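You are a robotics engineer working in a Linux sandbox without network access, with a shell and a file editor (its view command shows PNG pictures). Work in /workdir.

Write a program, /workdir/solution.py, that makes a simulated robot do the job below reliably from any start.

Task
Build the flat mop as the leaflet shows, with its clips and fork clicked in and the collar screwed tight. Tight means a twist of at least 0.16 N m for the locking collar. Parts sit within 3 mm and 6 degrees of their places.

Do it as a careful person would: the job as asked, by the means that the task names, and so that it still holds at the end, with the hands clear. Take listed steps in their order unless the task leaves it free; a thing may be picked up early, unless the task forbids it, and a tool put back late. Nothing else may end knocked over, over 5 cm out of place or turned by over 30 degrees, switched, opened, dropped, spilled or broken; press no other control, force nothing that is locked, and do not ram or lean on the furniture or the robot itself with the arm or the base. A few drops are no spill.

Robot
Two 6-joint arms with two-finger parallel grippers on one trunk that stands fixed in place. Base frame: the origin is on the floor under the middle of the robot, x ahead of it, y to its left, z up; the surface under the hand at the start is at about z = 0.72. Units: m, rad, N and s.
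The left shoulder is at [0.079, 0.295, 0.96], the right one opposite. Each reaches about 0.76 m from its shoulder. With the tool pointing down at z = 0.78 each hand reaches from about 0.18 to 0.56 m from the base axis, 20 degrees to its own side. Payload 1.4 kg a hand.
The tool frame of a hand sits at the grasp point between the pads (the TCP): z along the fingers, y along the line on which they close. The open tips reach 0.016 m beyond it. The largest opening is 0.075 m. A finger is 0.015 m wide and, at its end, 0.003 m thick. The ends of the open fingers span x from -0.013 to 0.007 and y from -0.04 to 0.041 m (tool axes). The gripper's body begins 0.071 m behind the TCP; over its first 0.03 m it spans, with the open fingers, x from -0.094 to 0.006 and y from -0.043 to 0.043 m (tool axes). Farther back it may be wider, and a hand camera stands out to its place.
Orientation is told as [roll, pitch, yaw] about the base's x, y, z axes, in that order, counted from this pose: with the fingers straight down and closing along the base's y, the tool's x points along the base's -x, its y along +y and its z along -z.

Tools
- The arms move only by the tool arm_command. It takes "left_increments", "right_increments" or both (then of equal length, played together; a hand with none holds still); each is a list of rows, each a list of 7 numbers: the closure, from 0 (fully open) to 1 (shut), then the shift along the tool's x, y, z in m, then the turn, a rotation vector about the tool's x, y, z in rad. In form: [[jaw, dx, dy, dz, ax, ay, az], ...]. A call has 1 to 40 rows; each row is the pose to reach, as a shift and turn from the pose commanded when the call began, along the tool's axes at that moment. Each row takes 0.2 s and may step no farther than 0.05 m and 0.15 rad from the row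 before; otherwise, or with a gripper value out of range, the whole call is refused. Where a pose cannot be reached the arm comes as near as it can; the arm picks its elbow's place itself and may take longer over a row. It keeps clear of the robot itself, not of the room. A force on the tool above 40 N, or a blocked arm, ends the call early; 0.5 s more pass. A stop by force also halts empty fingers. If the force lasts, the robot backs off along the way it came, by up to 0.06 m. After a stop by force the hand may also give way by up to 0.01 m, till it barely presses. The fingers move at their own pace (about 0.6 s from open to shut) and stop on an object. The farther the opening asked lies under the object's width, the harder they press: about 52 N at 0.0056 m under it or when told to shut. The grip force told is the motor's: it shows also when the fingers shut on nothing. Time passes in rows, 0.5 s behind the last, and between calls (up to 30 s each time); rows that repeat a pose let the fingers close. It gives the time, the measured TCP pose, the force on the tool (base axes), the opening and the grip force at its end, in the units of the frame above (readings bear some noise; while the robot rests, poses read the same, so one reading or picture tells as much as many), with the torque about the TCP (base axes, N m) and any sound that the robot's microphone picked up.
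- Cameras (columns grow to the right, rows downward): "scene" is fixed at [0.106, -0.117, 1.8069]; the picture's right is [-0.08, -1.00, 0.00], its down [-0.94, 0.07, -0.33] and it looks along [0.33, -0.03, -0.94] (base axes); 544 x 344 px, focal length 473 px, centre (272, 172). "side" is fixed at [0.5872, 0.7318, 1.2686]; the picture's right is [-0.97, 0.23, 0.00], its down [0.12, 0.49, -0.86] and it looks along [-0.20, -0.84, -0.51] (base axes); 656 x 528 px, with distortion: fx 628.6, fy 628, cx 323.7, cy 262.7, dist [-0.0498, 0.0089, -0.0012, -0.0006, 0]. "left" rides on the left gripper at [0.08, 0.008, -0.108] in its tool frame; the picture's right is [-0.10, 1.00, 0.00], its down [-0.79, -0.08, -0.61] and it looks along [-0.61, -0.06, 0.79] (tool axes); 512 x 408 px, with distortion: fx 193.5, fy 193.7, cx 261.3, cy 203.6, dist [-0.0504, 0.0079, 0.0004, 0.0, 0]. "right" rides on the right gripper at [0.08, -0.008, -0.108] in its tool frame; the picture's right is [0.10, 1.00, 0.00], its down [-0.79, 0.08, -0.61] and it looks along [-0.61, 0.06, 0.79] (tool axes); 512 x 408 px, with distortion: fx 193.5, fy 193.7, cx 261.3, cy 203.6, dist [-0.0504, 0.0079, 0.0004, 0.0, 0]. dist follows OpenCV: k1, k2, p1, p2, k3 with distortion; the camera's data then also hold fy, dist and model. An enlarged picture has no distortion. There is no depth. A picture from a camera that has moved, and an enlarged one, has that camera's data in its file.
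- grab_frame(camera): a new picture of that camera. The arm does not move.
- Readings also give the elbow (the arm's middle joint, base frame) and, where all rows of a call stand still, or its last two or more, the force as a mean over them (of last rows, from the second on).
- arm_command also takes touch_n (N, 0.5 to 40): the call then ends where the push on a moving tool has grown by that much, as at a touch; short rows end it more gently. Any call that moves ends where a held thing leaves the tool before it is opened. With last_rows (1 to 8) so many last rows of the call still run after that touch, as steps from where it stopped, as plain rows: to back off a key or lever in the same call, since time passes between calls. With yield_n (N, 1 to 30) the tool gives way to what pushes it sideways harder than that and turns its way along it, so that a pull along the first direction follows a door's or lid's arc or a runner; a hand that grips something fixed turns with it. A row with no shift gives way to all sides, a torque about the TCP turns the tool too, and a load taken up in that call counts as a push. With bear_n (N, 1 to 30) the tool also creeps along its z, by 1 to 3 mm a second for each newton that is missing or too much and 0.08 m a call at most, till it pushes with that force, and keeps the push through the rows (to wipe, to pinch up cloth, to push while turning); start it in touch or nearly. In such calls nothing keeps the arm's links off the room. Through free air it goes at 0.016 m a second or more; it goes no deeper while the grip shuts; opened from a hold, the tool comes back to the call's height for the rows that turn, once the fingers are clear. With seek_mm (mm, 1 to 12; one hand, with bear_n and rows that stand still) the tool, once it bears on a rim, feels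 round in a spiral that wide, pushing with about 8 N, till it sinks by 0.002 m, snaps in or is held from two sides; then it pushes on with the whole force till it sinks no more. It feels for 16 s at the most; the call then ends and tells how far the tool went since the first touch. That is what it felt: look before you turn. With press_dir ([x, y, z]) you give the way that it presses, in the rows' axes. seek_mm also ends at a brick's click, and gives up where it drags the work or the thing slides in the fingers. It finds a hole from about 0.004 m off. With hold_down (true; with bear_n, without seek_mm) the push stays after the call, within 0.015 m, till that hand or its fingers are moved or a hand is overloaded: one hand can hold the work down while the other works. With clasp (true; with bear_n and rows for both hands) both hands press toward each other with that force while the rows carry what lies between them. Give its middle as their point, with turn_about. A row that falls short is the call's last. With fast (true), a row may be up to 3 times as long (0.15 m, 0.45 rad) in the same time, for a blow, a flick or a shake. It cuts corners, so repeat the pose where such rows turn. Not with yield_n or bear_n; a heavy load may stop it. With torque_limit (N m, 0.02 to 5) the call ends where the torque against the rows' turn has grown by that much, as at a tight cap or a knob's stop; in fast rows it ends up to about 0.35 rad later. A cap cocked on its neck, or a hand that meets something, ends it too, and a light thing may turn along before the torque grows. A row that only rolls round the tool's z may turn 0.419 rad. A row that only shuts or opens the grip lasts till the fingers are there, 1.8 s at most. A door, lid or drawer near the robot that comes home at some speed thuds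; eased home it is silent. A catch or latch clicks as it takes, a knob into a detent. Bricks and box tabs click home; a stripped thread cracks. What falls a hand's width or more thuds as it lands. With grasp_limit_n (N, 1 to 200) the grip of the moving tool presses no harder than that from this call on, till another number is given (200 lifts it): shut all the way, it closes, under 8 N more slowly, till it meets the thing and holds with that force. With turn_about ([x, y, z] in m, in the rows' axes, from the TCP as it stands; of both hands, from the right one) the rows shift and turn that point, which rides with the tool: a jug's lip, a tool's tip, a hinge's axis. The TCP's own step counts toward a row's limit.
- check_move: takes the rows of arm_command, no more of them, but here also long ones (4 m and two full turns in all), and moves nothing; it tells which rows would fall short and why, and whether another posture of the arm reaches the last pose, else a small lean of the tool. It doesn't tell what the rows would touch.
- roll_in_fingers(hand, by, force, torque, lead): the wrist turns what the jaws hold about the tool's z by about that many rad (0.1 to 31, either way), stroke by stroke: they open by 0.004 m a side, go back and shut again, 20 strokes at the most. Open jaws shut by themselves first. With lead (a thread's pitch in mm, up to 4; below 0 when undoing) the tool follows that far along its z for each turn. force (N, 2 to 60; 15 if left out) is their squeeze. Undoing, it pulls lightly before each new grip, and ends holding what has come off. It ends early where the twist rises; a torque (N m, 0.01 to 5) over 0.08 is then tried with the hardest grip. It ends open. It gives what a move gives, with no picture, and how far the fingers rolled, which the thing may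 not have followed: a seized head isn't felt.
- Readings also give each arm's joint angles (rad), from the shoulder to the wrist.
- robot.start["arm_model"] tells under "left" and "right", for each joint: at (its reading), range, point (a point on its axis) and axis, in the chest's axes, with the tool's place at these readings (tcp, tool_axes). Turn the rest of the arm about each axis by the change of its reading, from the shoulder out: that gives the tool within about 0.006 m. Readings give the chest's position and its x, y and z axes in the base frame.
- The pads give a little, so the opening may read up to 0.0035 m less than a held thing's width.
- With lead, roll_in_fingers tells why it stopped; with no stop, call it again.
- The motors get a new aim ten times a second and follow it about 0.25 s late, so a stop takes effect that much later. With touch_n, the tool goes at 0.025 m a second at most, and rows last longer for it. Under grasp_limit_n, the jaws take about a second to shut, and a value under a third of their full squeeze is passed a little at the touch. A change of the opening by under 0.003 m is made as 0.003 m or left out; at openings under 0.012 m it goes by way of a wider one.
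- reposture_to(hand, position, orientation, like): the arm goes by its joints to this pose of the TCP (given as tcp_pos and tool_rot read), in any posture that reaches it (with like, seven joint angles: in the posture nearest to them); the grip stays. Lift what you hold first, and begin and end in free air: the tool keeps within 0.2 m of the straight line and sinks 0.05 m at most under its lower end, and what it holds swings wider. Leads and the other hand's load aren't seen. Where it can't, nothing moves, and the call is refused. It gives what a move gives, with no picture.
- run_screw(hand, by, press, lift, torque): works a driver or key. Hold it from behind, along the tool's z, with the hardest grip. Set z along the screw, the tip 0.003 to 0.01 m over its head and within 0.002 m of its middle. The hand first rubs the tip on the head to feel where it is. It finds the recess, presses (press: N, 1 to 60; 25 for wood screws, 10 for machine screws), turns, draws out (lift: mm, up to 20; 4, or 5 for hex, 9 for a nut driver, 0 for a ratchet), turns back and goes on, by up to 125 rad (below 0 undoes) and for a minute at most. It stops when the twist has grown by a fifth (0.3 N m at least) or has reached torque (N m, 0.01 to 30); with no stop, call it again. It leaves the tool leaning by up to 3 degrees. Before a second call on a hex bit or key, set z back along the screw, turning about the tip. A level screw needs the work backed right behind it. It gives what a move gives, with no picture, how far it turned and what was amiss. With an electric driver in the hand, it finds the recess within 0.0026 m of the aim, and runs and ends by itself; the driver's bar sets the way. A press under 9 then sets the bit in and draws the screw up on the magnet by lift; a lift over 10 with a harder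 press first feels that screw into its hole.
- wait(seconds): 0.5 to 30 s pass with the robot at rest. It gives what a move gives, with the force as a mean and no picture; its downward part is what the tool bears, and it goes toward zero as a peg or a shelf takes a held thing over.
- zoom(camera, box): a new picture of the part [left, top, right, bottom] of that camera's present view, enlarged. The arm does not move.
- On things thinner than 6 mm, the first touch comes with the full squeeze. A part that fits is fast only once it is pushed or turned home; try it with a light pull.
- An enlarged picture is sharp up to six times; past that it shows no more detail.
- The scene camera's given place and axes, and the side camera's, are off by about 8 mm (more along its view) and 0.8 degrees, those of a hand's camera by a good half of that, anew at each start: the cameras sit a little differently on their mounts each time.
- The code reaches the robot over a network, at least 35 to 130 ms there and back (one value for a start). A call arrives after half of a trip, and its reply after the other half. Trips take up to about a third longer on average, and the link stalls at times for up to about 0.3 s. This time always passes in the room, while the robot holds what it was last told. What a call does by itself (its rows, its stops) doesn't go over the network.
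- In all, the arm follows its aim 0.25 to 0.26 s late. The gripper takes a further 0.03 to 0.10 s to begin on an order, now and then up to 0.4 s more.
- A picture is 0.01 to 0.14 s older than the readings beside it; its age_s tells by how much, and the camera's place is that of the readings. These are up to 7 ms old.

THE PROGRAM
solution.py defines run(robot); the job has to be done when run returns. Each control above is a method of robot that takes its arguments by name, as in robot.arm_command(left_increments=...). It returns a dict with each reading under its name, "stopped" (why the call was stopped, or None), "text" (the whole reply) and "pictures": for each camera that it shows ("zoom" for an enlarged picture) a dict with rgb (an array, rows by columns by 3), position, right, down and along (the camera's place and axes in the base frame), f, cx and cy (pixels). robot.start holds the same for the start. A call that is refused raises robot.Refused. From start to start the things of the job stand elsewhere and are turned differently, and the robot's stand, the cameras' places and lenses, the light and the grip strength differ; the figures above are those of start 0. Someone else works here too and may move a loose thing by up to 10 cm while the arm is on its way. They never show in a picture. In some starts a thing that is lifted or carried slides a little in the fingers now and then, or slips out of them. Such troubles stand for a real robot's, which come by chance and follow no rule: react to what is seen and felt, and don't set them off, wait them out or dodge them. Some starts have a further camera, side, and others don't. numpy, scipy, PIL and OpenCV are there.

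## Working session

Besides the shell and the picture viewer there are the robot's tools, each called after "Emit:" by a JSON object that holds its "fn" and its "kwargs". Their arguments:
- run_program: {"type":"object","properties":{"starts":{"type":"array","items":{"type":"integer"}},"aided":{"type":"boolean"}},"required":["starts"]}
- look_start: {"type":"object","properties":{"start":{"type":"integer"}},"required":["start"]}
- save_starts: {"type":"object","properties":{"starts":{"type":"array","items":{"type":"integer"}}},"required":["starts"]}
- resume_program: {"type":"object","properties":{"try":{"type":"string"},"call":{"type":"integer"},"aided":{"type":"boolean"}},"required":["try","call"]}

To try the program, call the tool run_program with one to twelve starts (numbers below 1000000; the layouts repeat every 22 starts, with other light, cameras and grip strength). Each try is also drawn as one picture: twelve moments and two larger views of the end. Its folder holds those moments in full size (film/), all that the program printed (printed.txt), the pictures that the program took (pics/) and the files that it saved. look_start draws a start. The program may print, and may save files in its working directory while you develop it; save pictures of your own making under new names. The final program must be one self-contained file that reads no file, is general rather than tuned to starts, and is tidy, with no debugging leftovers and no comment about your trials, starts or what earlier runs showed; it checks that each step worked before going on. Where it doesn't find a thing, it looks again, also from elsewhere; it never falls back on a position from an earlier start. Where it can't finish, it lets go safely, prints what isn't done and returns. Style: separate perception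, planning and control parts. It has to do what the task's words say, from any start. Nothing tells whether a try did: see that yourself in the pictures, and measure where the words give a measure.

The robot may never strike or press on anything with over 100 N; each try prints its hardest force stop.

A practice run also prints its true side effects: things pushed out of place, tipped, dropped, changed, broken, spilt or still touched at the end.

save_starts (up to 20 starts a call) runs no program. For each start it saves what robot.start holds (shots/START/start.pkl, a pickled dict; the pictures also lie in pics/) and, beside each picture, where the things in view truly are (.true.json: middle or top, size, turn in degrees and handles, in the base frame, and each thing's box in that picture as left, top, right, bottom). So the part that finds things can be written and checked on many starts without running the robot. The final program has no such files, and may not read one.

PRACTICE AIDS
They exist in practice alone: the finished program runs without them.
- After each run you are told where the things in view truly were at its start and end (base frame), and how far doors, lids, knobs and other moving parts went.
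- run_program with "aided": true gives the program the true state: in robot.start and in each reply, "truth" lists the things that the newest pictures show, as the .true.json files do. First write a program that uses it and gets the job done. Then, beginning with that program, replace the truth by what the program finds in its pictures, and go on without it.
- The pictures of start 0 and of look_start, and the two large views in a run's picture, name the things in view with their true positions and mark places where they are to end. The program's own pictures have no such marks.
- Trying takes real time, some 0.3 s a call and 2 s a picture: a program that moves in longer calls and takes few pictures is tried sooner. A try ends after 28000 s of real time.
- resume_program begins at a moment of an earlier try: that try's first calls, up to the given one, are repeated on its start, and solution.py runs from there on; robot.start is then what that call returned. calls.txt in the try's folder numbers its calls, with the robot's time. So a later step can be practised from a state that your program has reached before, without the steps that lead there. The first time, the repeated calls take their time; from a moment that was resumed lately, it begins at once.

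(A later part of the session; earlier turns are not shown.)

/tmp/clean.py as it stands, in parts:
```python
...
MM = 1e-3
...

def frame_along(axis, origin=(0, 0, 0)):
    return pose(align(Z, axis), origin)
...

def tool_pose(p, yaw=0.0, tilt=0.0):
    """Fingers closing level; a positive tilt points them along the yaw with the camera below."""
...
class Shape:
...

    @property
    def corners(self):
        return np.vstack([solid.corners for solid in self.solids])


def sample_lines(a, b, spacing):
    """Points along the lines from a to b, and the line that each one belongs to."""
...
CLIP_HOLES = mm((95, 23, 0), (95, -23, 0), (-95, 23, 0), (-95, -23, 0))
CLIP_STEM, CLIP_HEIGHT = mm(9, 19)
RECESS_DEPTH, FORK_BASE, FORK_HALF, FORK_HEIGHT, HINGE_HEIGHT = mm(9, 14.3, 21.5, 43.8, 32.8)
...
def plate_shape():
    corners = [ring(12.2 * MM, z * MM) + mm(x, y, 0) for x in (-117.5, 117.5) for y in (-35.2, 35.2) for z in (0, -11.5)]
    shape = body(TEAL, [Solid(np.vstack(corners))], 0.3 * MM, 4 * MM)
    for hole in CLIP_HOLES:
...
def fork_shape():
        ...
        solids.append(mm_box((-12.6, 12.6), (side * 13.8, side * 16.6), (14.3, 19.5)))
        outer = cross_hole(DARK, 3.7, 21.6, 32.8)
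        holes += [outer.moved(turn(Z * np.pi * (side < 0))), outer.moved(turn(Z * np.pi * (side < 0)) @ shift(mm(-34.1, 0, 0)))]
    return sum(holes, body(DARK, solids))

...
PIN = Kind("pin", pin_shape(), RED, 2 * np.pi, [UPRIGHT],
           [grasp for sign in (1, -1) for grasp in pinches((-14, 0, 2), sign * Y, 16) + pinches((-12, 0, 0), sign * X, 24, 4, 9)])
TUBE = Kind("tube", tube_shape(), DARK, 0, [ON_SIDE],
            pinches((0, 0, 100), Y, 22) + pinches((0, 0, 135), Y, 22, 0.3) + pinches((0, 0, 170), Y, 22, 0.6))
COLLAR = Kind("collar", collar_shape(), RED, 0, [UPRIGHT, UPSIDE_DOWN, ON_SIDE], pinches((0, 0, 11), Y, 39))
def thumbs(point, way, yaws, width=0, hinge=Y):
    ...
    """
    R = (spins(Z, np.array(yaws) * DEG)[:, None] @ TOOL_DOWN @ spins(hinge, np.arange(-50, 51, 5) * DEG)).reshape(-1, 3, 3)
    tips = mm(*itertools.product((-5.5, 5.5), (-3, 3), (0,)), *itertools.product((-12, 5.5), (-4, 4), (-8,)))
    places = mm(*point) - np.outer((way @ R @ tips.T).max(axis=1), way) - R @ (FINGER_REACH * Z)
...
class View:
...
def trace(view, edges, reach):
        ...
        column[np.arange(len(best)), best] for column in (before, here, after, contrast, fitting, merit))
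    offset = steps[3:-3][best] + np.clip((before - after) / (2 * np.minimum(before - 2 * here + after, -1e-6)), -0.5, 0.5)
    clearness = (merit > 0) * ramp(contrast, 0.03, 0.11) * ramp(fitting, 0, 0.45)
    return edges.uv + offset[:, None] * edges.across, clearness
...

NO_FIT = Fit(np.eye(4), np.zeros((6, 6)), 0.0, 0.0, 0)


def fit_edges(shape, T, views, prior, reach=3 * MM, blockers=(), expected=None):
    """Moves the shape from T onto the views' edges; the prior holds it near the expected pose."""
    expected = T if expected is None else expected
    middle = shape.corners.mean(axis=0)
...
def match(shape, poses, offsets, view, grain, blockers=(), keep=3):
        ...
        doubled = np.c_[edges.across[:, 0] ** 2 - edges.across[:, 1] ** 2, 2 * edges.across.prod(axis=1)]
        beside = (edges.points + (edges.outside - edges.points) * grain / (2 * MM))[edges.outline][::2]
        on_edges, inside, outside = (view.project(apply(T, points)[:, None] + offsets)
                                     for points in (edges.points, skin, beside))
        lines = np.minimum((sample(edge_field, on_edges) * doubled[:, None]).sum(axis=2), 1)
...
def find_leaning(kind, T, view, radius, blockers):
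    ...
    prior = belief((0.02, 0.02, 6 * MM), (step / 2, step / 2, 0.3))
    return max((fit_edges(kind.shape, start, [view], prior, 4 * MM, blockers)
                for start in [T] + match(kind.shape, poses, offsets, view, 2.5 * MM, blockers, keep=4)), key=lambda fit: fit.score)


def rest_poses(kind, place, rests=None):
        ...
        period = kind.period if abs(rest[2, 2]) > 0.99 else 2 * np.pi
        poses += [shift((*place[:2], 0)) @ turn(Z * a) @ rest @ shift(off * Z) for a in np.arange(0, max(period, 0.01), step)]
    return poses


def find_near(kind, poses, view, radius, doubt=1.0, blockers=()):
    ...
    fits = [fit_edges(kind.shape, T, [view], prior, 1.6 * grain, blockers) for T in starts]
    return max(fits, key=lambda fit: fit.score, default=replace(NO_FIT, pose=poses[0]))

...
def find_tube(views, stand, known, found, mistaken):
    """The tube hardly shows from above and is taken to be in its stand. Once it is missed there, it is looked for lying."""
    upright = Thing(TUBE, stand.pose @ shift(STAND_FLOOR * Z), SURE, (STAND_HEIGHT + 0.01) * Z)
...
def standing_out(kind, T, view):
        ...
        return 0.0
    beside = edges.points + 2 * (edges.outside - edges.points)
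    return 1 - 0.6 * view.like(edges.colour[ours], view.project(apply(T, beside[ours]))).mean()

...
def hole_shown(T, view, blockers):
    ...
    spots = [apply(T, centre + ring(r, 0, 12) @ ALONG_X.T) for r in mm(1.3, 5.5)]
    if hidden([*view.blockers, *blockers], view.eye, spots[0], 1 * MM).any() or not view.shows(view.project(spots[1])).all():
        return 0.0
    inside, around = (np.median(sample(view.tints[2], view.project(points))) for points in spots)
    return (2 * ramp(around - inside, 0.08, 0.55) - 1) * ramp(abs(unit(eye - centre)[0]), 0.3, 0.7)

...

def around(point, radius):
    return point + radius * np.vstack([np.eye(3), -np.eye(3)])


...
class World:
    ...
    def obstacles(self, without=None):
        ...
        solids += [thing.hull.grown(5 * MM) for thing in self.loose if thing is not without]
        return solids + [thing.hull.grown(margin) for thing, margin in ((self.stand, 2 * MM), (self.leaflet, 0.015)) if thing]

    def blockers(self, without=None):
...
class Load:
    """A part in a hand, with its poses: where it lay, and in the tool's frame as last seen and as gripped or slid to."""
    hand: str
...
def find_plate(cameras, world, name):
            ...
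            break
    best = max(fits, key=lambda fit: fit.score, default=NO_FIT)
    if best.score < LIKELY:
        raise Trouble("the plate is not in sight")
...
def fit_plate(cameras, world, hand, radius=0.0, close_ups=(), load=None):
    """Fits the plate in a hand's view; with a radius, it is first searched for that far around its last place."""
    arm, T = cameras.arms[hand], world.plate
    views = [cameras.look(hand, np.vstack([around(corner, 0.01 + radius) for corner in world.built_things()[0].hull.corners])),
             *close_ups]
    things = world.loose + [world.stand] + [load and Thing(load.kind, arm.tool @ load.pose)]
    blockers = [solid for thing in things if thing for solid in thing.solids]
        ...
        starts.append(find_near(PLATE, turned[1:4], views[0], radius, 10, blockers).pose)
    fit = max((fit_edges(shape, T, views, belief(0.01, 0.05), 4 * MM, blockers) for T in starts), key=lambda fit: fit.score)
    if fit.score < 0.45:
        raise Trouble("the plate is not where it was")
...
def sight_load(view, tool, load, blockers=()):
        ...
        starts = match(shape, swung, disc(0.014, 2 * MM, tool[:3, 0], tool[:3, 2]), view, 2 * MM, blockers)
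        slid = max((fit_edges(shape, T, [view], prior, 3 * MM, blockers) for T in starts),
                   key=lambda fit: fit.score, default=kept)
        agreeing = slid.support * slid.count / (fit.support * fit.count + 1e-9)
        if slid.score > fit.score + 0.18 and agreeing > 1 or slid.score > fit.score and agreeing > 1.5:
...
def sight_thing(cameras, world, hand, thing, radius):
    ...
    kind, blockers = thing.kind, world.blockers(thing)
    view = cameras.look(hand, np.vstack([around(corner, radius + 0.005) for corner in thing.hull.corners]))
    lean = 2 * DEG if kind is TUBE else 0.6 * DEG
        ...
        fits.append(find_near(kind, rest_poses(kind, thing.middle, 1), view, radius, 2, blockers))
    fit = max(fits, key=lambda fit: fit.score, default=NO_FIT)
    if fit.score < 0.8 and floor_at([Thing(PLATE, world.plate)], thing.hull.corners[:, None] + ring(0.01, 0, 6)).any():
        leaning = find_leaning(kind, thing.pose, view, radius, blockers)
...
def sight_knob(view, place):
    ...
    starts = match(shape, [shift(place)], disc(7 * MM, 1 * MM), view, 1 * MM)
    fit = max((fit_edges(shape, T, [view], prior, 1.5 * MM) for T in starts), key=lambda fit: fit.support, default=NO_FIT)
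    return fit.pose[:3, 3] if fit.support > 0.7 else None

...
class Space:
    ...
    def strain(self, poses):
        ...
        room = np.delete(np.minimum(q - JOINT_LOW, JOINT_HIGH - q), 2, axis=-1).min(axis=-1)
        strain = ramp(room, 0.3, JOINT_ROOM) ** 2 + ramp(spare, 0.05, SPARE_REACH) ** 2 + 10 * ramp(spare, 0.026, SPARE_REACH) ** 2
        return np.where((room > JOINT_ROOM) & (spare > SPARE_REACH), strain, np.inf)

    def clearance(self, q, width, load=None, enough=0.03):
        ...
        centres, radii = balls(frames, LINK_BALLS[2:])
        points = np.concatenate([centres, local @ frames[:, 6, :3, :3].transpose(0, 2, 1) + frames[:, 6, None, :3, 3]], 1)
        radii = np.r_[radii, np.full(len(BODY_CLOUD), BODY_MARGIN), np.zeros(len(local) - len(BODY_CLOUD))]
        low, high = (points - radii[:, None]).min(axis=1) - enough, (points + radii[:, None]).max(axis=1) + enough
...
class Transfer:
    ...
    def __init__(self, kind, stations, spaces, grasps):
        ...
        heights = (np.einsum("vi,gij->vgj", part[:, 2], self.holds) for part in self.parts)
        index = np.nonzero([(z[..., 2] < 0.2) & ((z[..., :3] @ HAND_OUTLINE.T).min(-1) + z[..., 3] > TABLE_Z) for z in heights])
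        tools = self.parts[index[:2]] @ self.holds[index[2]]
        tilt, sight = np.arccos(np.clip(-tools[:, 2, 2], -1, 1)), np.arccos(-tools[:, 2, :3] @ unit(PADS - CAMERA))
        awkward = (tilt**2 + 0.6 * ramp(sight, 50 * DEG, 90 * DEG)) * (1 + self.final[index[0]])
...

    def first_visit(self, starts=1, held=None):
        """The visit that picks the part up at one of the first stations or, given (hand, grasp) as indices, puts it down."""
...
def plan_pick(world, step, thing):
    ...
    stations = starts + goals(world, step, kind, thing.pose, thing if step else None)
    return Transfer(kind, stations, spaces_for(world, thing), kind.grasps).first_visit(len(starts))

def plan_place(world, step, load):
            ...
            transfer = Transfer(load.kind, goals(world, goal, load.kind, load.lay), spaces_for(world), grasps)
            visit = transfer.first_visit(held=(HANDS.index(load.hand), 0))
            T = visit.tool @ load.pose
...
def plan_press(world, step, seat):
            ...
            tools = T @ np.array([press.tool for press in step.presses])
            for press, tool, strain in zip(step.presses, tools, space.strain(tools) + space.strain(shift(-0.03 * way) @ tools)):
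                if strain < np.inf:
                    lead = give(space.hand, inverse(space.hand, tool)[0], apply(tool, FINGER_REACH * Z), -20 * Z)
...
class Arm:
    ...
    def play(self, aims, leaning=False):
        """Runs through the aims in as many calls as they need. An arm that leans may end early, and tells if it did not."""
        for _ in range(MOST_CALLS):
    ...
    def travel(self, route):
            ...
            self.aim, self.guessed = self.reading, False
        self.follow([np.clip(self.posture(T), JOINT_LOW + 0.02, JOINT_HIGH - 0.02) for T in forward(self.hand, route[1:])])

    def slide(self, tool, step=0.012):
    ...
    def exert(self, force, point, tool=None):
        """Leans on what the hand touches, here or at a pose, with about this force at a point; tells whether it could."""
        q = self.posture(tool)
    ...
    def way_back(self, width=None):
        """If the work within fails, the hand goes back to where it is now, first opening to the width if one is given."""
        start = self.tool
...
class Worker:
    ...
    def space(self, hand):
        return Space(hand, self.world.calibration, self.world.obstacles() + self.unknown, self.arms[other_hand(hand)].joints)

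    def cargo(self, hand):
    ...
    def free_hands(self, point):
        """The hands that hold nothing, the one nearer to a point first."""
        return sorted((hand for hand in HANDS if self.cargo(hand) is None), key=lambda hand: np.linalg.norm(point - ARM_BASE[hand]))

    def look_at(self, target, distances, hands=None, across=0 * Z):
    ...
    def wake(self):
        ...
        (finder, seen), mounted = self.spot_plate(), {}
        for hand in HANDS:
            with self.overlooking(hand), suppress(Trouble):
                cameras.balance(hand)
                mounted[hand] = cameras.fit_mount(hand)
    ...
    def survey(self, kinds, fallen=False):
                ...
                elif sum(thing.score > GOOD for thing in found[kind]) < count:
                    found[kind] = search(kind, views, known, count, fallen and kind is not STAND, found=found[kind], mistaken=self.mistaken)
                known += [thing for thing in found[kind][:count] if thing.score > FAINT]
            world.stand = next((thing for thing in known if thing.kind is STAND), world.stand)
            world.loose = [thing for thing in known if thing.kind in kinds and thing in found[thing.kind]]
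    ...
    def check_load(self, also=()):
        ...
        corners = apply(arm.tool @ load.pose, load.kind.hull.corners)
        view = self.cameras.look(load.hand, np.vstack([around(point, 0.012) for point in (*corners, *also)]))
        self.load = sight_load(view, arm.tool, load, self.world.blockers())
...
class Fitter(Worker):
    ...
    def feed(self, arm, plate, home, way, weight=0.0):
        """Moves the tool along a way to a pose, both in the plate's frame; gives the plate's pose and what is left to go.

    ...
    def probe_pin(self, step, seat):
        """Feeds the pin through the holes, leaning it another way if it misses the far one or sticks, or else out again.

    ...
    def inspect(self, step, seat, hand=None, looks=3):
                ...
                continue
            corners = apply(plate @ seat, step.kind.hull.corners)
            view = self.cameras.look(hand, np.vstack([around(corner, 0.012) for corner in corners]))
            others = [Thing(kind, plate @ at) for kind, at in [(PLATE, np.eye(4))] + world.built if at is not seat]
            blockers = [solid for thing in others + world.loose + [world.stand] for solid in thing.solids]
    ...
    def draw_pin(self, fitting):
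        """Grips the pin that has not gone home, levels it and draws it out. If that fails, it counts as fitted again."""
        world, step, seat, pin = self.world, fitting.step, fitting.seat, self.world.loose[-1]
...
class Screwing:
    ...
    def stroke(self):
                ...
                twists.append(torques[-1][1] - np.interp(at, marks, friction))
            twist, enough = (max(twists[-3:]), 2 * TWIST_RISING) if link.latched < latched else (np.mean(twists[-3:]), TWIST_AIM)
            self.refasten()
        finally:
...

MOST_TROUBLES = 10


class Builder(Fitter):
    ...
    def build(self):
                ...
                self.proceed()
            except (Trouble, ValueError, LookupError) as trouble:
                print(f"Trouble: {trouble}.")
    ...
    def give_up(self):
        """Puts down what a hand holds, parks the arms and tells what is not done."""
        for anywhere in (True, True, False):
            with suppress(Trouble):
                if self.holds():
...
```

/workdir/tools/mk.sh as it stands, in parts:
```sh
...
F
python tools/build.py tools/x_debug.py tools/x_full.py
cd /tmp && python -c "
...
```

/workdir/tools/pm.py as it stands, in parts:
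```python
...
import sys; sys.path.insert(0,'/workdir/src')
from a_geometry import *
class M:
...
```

```bash
cd /workdir; python - <<'EOF'
import sys; sys.path.insert(0,'tools')
from ed import *
define('a_geometry','between','')
define('a_geometry','frame_along','')
define('b_kinematics','tool_pose','')
sub('c_models','CLIP_STEM, CLIP_HEIGHT = mm(9, 19)','CLIP_STEM = 9 * MM')
sub('c_models','''    corners = [ring(12.2 * MM, z * MM) + mm(x, y, 0) for x in (-117.5, 117.5) for y in (-35.2, 35.2) for z in (0, -11.5)]
''','''    corners = [ring(12.2 * MM, 0) + mm(*at) for at in itertools.product((-117.5, 117.5), (-35.2, 35.2), (0, -11.5))]
''')
sub('c_models','''        outer = cross_hole(DARK, 3.7, 21.6, 32.8)
        holes += [outer.moved(turn(Z * np.pi * (side < 0))), outer.moved(turn(Z * np.pi * (side < 0)) @ shift(mm(-34.1, 0, 0)))]
''','''        hole, facing = cross_hole(DARK, 3.7, 21.6, 32.8), turn(Z * np.pi * (side < 0))
        holes += [hole.moved(facing), hole.moved(facing @ shift(mm(-34.1, 0, 0)))]
''')
sub('c_models','''           [grasp for sign in (1, -1) for grasp in pinches((-14, 0, 2), sign * Y, 16) + pinches((-12, 0, 0), sign * X, 24, 4, 9)])
''','''           [grasp for sign in (1, -1)
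            for grasp in pinches((-14, 0, 2), sign * Y, 16) + pinches((-12, 0, 0), sign * X, 24, 4, 9)])
''')
sub('c_models','''    R = (spins(Z, np.array(yaws) * DEG)[:, None] @ TOOL_DOWN @ spins(hinge, np.arange(-50, 51, 5) * DEG)).reshape(-1, 3, 3)
''','''    tilts = spins(hinge, np.arange(-50, 51, 5) * DEG)
    R = (spins(Z, np.array(yaws) * DEG)[:, None] @ TOOL_DOWN @ tilts).reshape(-1, 3, 3)
''')
sub('d_perception','''    offset = steps[3:-3][best] + np.clip((before - after) / (2 * np.minimum(before - 2 * here + after, -1e-6)), -0.5, 0.5)
''','''    curvature = np.minimum(before - 2 * here + after, -1e-6)
    offset = steps[3:-3][best] + np.clip((before - after) / (2 * curvature), -0.5, 0.5)
''')
sub('d_perception','''NO_FIT = Fit(np.eye(4), np.zeros((6, 6)), 0.0, 0.0, 0)
''','''NO_FIT = Fit(np.eye(4), np.zeros((6, 6)), 0.0, 0.0, 0)


def best_fit(fits, default=NO_FIT):
    return max(fits, key=lambda fit: fit.score, default=default)
''')
sub('d_perception','''    return max((fit_edges(kind.shape, start, [view], prior, 4 * MM, blockers)
                for start in [T] + match(kind.shape, poses, offsets, view, 2.5 * MM, blockers, keep=4)), key=lambda fit: fit.score)
''','''    starts = [T] + match(kind.shape, poses, offsets, view, 2.5 * MM, blockers, keep=4)
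    return best_fit(fit_edges(kind.shape, start, [view], prior, 4 * MM, blockers) for start in starts)
''')
sub('d_perception','''        poses += [shift((*place[:2], 0)) @ turn(Z * a) @ rest @ shift(off * Z) for a in np.arange(0, max(period, 0.01), step)]
''','''        poses += [shift((*place[:2], 0)) @ turn(Z * a) @ rest @ shift(off * Z)
                  for a in np.arange(0, max(period, 0.01), step)]
''')
sub('d_perception','''    return max(fits, key=lambda fit: fit.score, default=replace(NO_FIT, pose=poses[0]))''','''    return best_fit(fits, replace(NO_FIT, pose=poses[0]))''')
sub('d_perception','''        beside = (edges.points + (edges.outside - edges.points) * grain / (2 * MM))[edges.outline][::2]
''','''        fringe = (edges.points + (edges.outside - edges.points) * grain / (2 * MM))[edges.outline][::2]
''')
sub('d_perception','for points in (edges.points, skin, beside))','for points in (edges.points, skin, fringe))')
sub('e_search','''    beside = edges.points + 2 * (edges.outside - edges.points)
    return 1 - 0.6 * view.like(edges.colour[ours], view.project(apply(T, beside[ours]))).mean()''','''    fringe = edges.points + 2 * (edges.outside - edges.points)
    return 1 - 0.6 * view.like(edges.colour[ours], view.project(apply(T, fringe[ours]))).mean()''')
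sub('e_search','''"""The tube hardly shows from above and is taken to be in its stand. Once it is missed there, it is looked for lying."""''',
 '''"""The tube hardly shows from above, so it is first sought in its stand; once missed there, it is sought lying."""''')
sub('e_search','''    if hidden([*view.blockers, *blockers], view.eye, spots[0], 1 * MM).any() or not view.shows(view.project(spots[1])).all():
        return 0.0
    inside, around = (np.median(sample(view.tints[2], view.project(points))) for points in spots)
    return (2 * ramp(around - inside, 0.08, 0.55) - 1)''','''    covered = hidden([*view.blockers, *blockers], view.eye, spots[0], 1 * MM).any()
    if covered or not view.shows(view.project(spots[1])).all():
        return 0.0
    inside, outside = (np.median(sample(view.tints[2], view.project(points))) for points in spots)
    return (2 * ramp(outside - inside, 0.08, 0.55) - 1)''')
sub('e_vision','''        return solids + [thing.hull.grown(margin) for thing, margin in ((self.stand, 2 * MM), (self.leaflet, 0.015)) if thing]
''','''        fixed = (self.stand, 2 * MM), (self.leaflet, 15 * MM)
        return solids + [thing.hull.grown(margin) for thing, margin in fixed if thing]
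''')
sub('e_vision','''"""A part in a hand, with its poses: where it lay, and in the tool's frame as last seen and as gripped or slid to."""''',
 '''"""A part in a hand: where it lay, and its poses in the tool's frame as last seen and as gripped or slid to."""''')
sub('e_vision','''    best = max(fits, key=lambda fit: fit.score, default=NO_FIT)
''','''    best = best_fit(fits)
''')
sub('e_vision','''    arm, T = cameras.arms[hand], world.plate
    views = [cameras.look(hand, np.vstack([around(corner, 0.01 + radius) for corner in world.built_things()[0].hull.corners])),
             *close_ups]
''','''    arm, T = cameras.arms[hand], world.plate
    views = [cameras.look(hand, around(apply(T, PLATE.hull.corners), 0.01 + radius)), *close_ups]
''')
sub('e_vision','''    fit = max((fit_edges(shape, T, views, belief(0.01, 0.05), 4 * MM, blockers) for T in starts), key=lambda fit: fit.score)
''','''    fit = best_fit(fit_edges(shape, T, views, belief(0.01, 0.05), 4 * MM, blockers) for T in starts)
''')
sub('e_vision','''        slid = max((fit_edges(shape, T, [view], prior, 3 * MM, blockers) for T in starts),
                   key=lambda fit: fit.score, default=kept)
''','''        slid = best_fit((fit_edges(shape, T, [view], prior, 3 * MM, blockers) for T in starts), kept)
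''')
sub('e_vision','''    fit = max(fits, key=lambda fit: fit.score, default=NO_FIT)
''','''    fit = best_fit(fits)
''',2)
sub('e_vision','''    fit = max((fit_edges(shape, T, [view], prior, 1.5 * MM) for T in starts), key=lambda fit: fit.support, default=NO_FIT)
''','''    fits = [fit_edges(shape, T, [view], prior, 1.5 * MM) for T in starts]
    fit = max(fits, key=lambda fit: fit.support, default=NO_FIT)
''')
sub('e_vision','''def around(point, radius):
    return point + radius * np.vstack([np.eye(3), -np.eye(3)])
''','''def around(points, radius):
    """Six points at that distance from each of these."""
    return (np.reshape(points, (-1, 1, 3)) + radius * np.vstack([np.eye(3), -np.eye(3)])).reshape(-1, 3)
''')
sub('e_vision','np.vstack([around(corner, radius + 0.005) for corner in thing.hull.corners])','around(thing.hull.corners, radius + 0.005)')
sub('i_worker','np.vstack([around(point, 0.012) for point in (*corners, *also)])','around([*corners, *also], 0.012)')
sub('j_fitter','''            corners = apply(plate @ seat, step.kind.hull.corners)
            view = self.cameras.look(hand, np.vstack([around(corner, 0.012) for corner in corners]))
''','''            view = self.cameras.look(hand, around(apply(plate @ seat, step.kind.hull.corners), 0.012))
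''')
sub('f_planning','''        strain = ramp(room, 0.3, JOINT_ROOM) ** 2 + ramp(spare, 0.05, SPARE_REACH) ** 2 + 10 * ramp(spare, 0.026, SPARE_REACH) ** 2
''','''        stretch = ramp(spare, 0.05, SPARE_REACH) ** 2 + 10 * ramp(spare, 0.026, SPARE_REACH) ** 2
        strain = ramp(room, 0.3, JOINT_ROOM) ** 2 + stretch
''')
sub('f_planning','''        points = np.concatenate([centres, local @ frames[:, 6, :3, :3].transpose(0, 2, 1) + frames[:, 6, None, :3, 3]], 1)
''','''        tools = frames[:, 6]
        points = np.concatenate([centres, local @ tools[:, :3, :3].transpose(0, 2, 1) + tools[:, None, :3, 3]], 1)
''')
sub('g_transfer','''        index = np.nonzero([(z[..., 2] < 0.2) & ((z[..., :3] @ HAND_OUTLINE.T).min(-1) + z[..., 3] > TABLE_Z) for z in heights])
''','''        index = np.nonzero([(z[..., 2] < 0.2) & ((z[..., :3] @ HAND_OUTLINE.T).min(-1) + z[..., 3] > TABLE_Z)
                            for z in heights])
''')
define('g_transfer','first_visit','''
def cheapest_chain(self, starts, held):
    """The visits (hand, station, grasp, what each grasp costs at its other end) by the present costs; or None."""
    visits = self.cost.min(axis=2)
    value = np.where(self.final, 0, np.inf)
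    for _ in range(4):
        carried = (visits + value[:, None]).min(axis=1)
        value = np.where(self.final, 0, REGRASP_COST + (visits + carried[:, None]).min(axis=(0, 2)))
    carried = (visits + value[:, None]).min(axis=1)
    chain, s, grip = [], value[:starts].argmin(), held
    if not np.isfinite(carried[held] if held else value[s]):
        return None
    while not chain or not self.final[s]:
        if grip is None:
            grip = np.unravel_index((visits[:, s] + carried).argmin(), carried.shape)
            chain.append((grip[0], s, grip[1], carried[grip[0]]))
        (h, g), grip = grip, None
        taken = visits[h, s] if chain else np.where(np.arange(len(self.grasps)) == g, 0, np.inf)
        s = (visits[h, :, g] + value).argmin()
        chain.append((h, s, g, taken))
    return chain

def twin(self, h, s, g):
    """The index of the part's best turn for a hand, a station and a grasp."""
    return self.cost[h, s, :, g].argmin()

def visits(self, starts=1, held=None):
    """The visits from taking the part at one of the first stations, or from holding it as (hand, grasp)."""
    for _ in range(400):
        chain = self.cheapest_chain(starts, held)
        if chain is None:
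            break
        unchecked = [(h, s, g, rank) for h, s, g, rank in chain if not self.checked[h, s, self.twin(h, s, g), g]]
        if not unchecked:
            return [Visit(self.spaces[h].hand, self.stations[s], self.parts[s, self.twin(h, s, g)], self.grasps[g])
                    for h, s, g, _ in chain]
        for entry in unchecked:
            self.check(*entry)
    raise Trouble("no way to the seat was found")
''',4)
sub('g_transfer','.first_visit(len(starts))','.visits(len(starts))[0]')
sub('g_transfer','transfer.first_visit(held=(HANDS.index(load.hand), 0))','transfer.visits(held=(HANDS.index(load.hand), 0))[0]')
sub('g_transfer','''            for press, tool, strain in zip(step.presses, tools, space.strain(tools) + space.strain(shift(-0.03 * way) @ tools)):
''','''            strains = space.strain(tools) + space.strain(shift(-0.03 * way) @ tools)
            for press, tool, strain in zip(step.presses, tools, strains):
''')
sub('h_control','''"""Runs through the aims in as many calls as they need. An arm that leans may end early, and tells if it did not."""''',
 '''"""Runs through the aims in as many calls as they need; tells if it got through, as a leaning arm need not."""''')
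sub('h_control','''        self.follow([np.clip(self.posture(T), JOINT_LOW + 0.02, JOINT_HIGH - 0.02) for T in forward(self.hand, route[1:])])
''','''        postures = [self.posture(T) for T in forward(self.hand, route[1:])]
        self.follow(np.clip(postures, JOINT_LOW + 0.02, JOINT_HIGH - 0.02))
''')
sub('h_control','''"""Leans on what the hand touches, here or at a pose, with about this force at a point; tells whether it could."""''',
 '''"""Leans on what the hand touches, here or at a pose, with about this force at a point; tells if it could."""''')
sub('h_control','''"""If the work within fails, the hand goes back to where it is now, first opening to the width if one is given."""''',
 '''"""If the work within fails, the hand opens to the width, if one is given, and goes back to where it is now."""''')
sub('h_control','''    @property
    def push(self):
        """The force that the tool exerts."""
        return -self.read("wrist_force")

''','')
sub('i_worker','''        return Space(hand, self.world.calibration, self.world.obstacles() + self.unknown, self.arms[other_hand(hand)].joints)
''','''        solids = self.world.obstacles() + self.unknown
        return Space(hand, self.world.calibration, solids, self.arms[other_hand(hand)].joints)
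''')
sub('i_worker','''        return sorted((hand for hand in HANDS if self.cargo(hand) is None), key=lambda hand: np.linalg.norm(point - ARM_BASE[hand]))
''','''        hands = [hand for hand in HANDS if self.cargo(hand) is None]
        return sorted(hands, key=lambda hand: np.linalg.norm(point - ARM_BASE[hand]))
''')
sub('i_worker','''                    found[kind] = search(kind, views, known, count, fallen and kind is not STAND, found=found[kind], mistaken=self.mistaken)
''','''                    found[kind] = search(kind, views, known, count, fallen and kind is not STAND,
                                         found=found[kind], mistaken=self.mistaken)
''')
sub('j_fitter','''"""Moves the tool along a way to a pose, both in the plate's frame; gives the plate's pose and what is left to go.''',
 '''"""Moves the tool along a way to a pose, both in the plate's frame; gives the plate's pose and the way left.''')
sub('j_fitter','''"""Feeds the pin through the holes, leaning it another way if it misses the far one or sticks, or else out again.''',
 '''"""Feeds the pin through the holes, leaning it anew where it misses the far one or sticks, or else out again.''')
sub('j_fitter','''"""Grips the pin that has not gone home, levels it and draws it out. If that fails, it counts as fitted again."""''',
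 '''"""Grips a pin that has not gone home, levels it and draws it out. If that fails, it counts as fitted again."""''')
sub('k_screw','''            twist, enough = (max(twists[-3:]), 2 * TWIST_RISING) if link.latched < latched else (np.mean(twists[-3:]), TWIST_AIM)
''','''            popped = link.latched < latched
            twist, enough = (max(twists[-3:]), 2 * TWIST_RISING) if popped else (np.mean(twists[-3:]), TWIST_AIM)
''')
sub('l_main','MOST_TROUBLES = 10\n','MOST_TROUBLES = 10\nMISHAPS = Trouble, ValueError, LookupError\n')
sub('l_main','except (Trouble, ValueError, LookupError) as trouble','except MISHAPS as trouble')
sub('l_main','''        for anywhere in (True, True, False):
            with suppress(Trouble):''','''        for anywhere in (True, True, False):
            with suppress(*MISHAPS):''')
sub('l_main','''        for hand in HANDS:
            with suppress(Trouble):
                self.park(hand)''','''        for hand in HANDS:
            with suppress(*MISHAPS):
                self.park(hand)''')
s=open('tools/x_debug.py').read()
i=s.index('_first = Transfer.first_visit'); j=s.index('_survey = Worker.survey')
s=s[:i]+'''_first = Transfer.visits
def _first_logged(self, *a, **k):
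    chain = _first(self, *a, **k); v = chain[0]
    note('plan', ','.join(u.hand[0] + '%d' % (np.degrees(np.arccos(-u.tool[2, 2].clip(-1, 1))) * np.sign(-u.tool[2, 0])) for u in chain), 'at', v.tool[:3, 3], 'crooked' * (v.station.cost > 0), 'spare %.0f' % (1000 * self.spaces[0].calibration.posture(v.hand, v.tool)[1]))
    return chain
Transfer.visits = _first_logged
Arm.push = property(lambda self: -self.read("wrist_force"))
'''+s[j:]
open('tools/x_debug.py','w').write(s)
EOF
python tools/final.py /tmp/clean.py; python tools/lint.py /tmp/clean.py; awk 'length>120 {print NR": "length": "$0}' /tmp/clean.py; tools/mk.sh; grep -n "first_visit" tools/*.py | cut -c1-100
```

```text
unused top run
2836 lines; over 120: 0 over 125: 0 max 120
tools/p1.py:21:_fv=Transfer.first_visit
tools/p1.py:24:Transfer.first_visit=fv
```

```bash
cd /workdir; sed -i 's/def visits(self, starts=1/def solve(self, starts=1/; s/\.visits(len(starts))/.solve(len(starts))/; s/transfer\.visits(held/transfer.solve(held/' src/g_transfer.py; sed -i 's/Transfer\.visits/Transfer.solve/' tools/x_debug.py; python tools/final.py /tmp/clean.py; python tools/lint.py /tmp/clean.py; tools/mk.sh
```

```text
unused top run
2836 lines; over 120: 0 over 125: 0 max 120
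```

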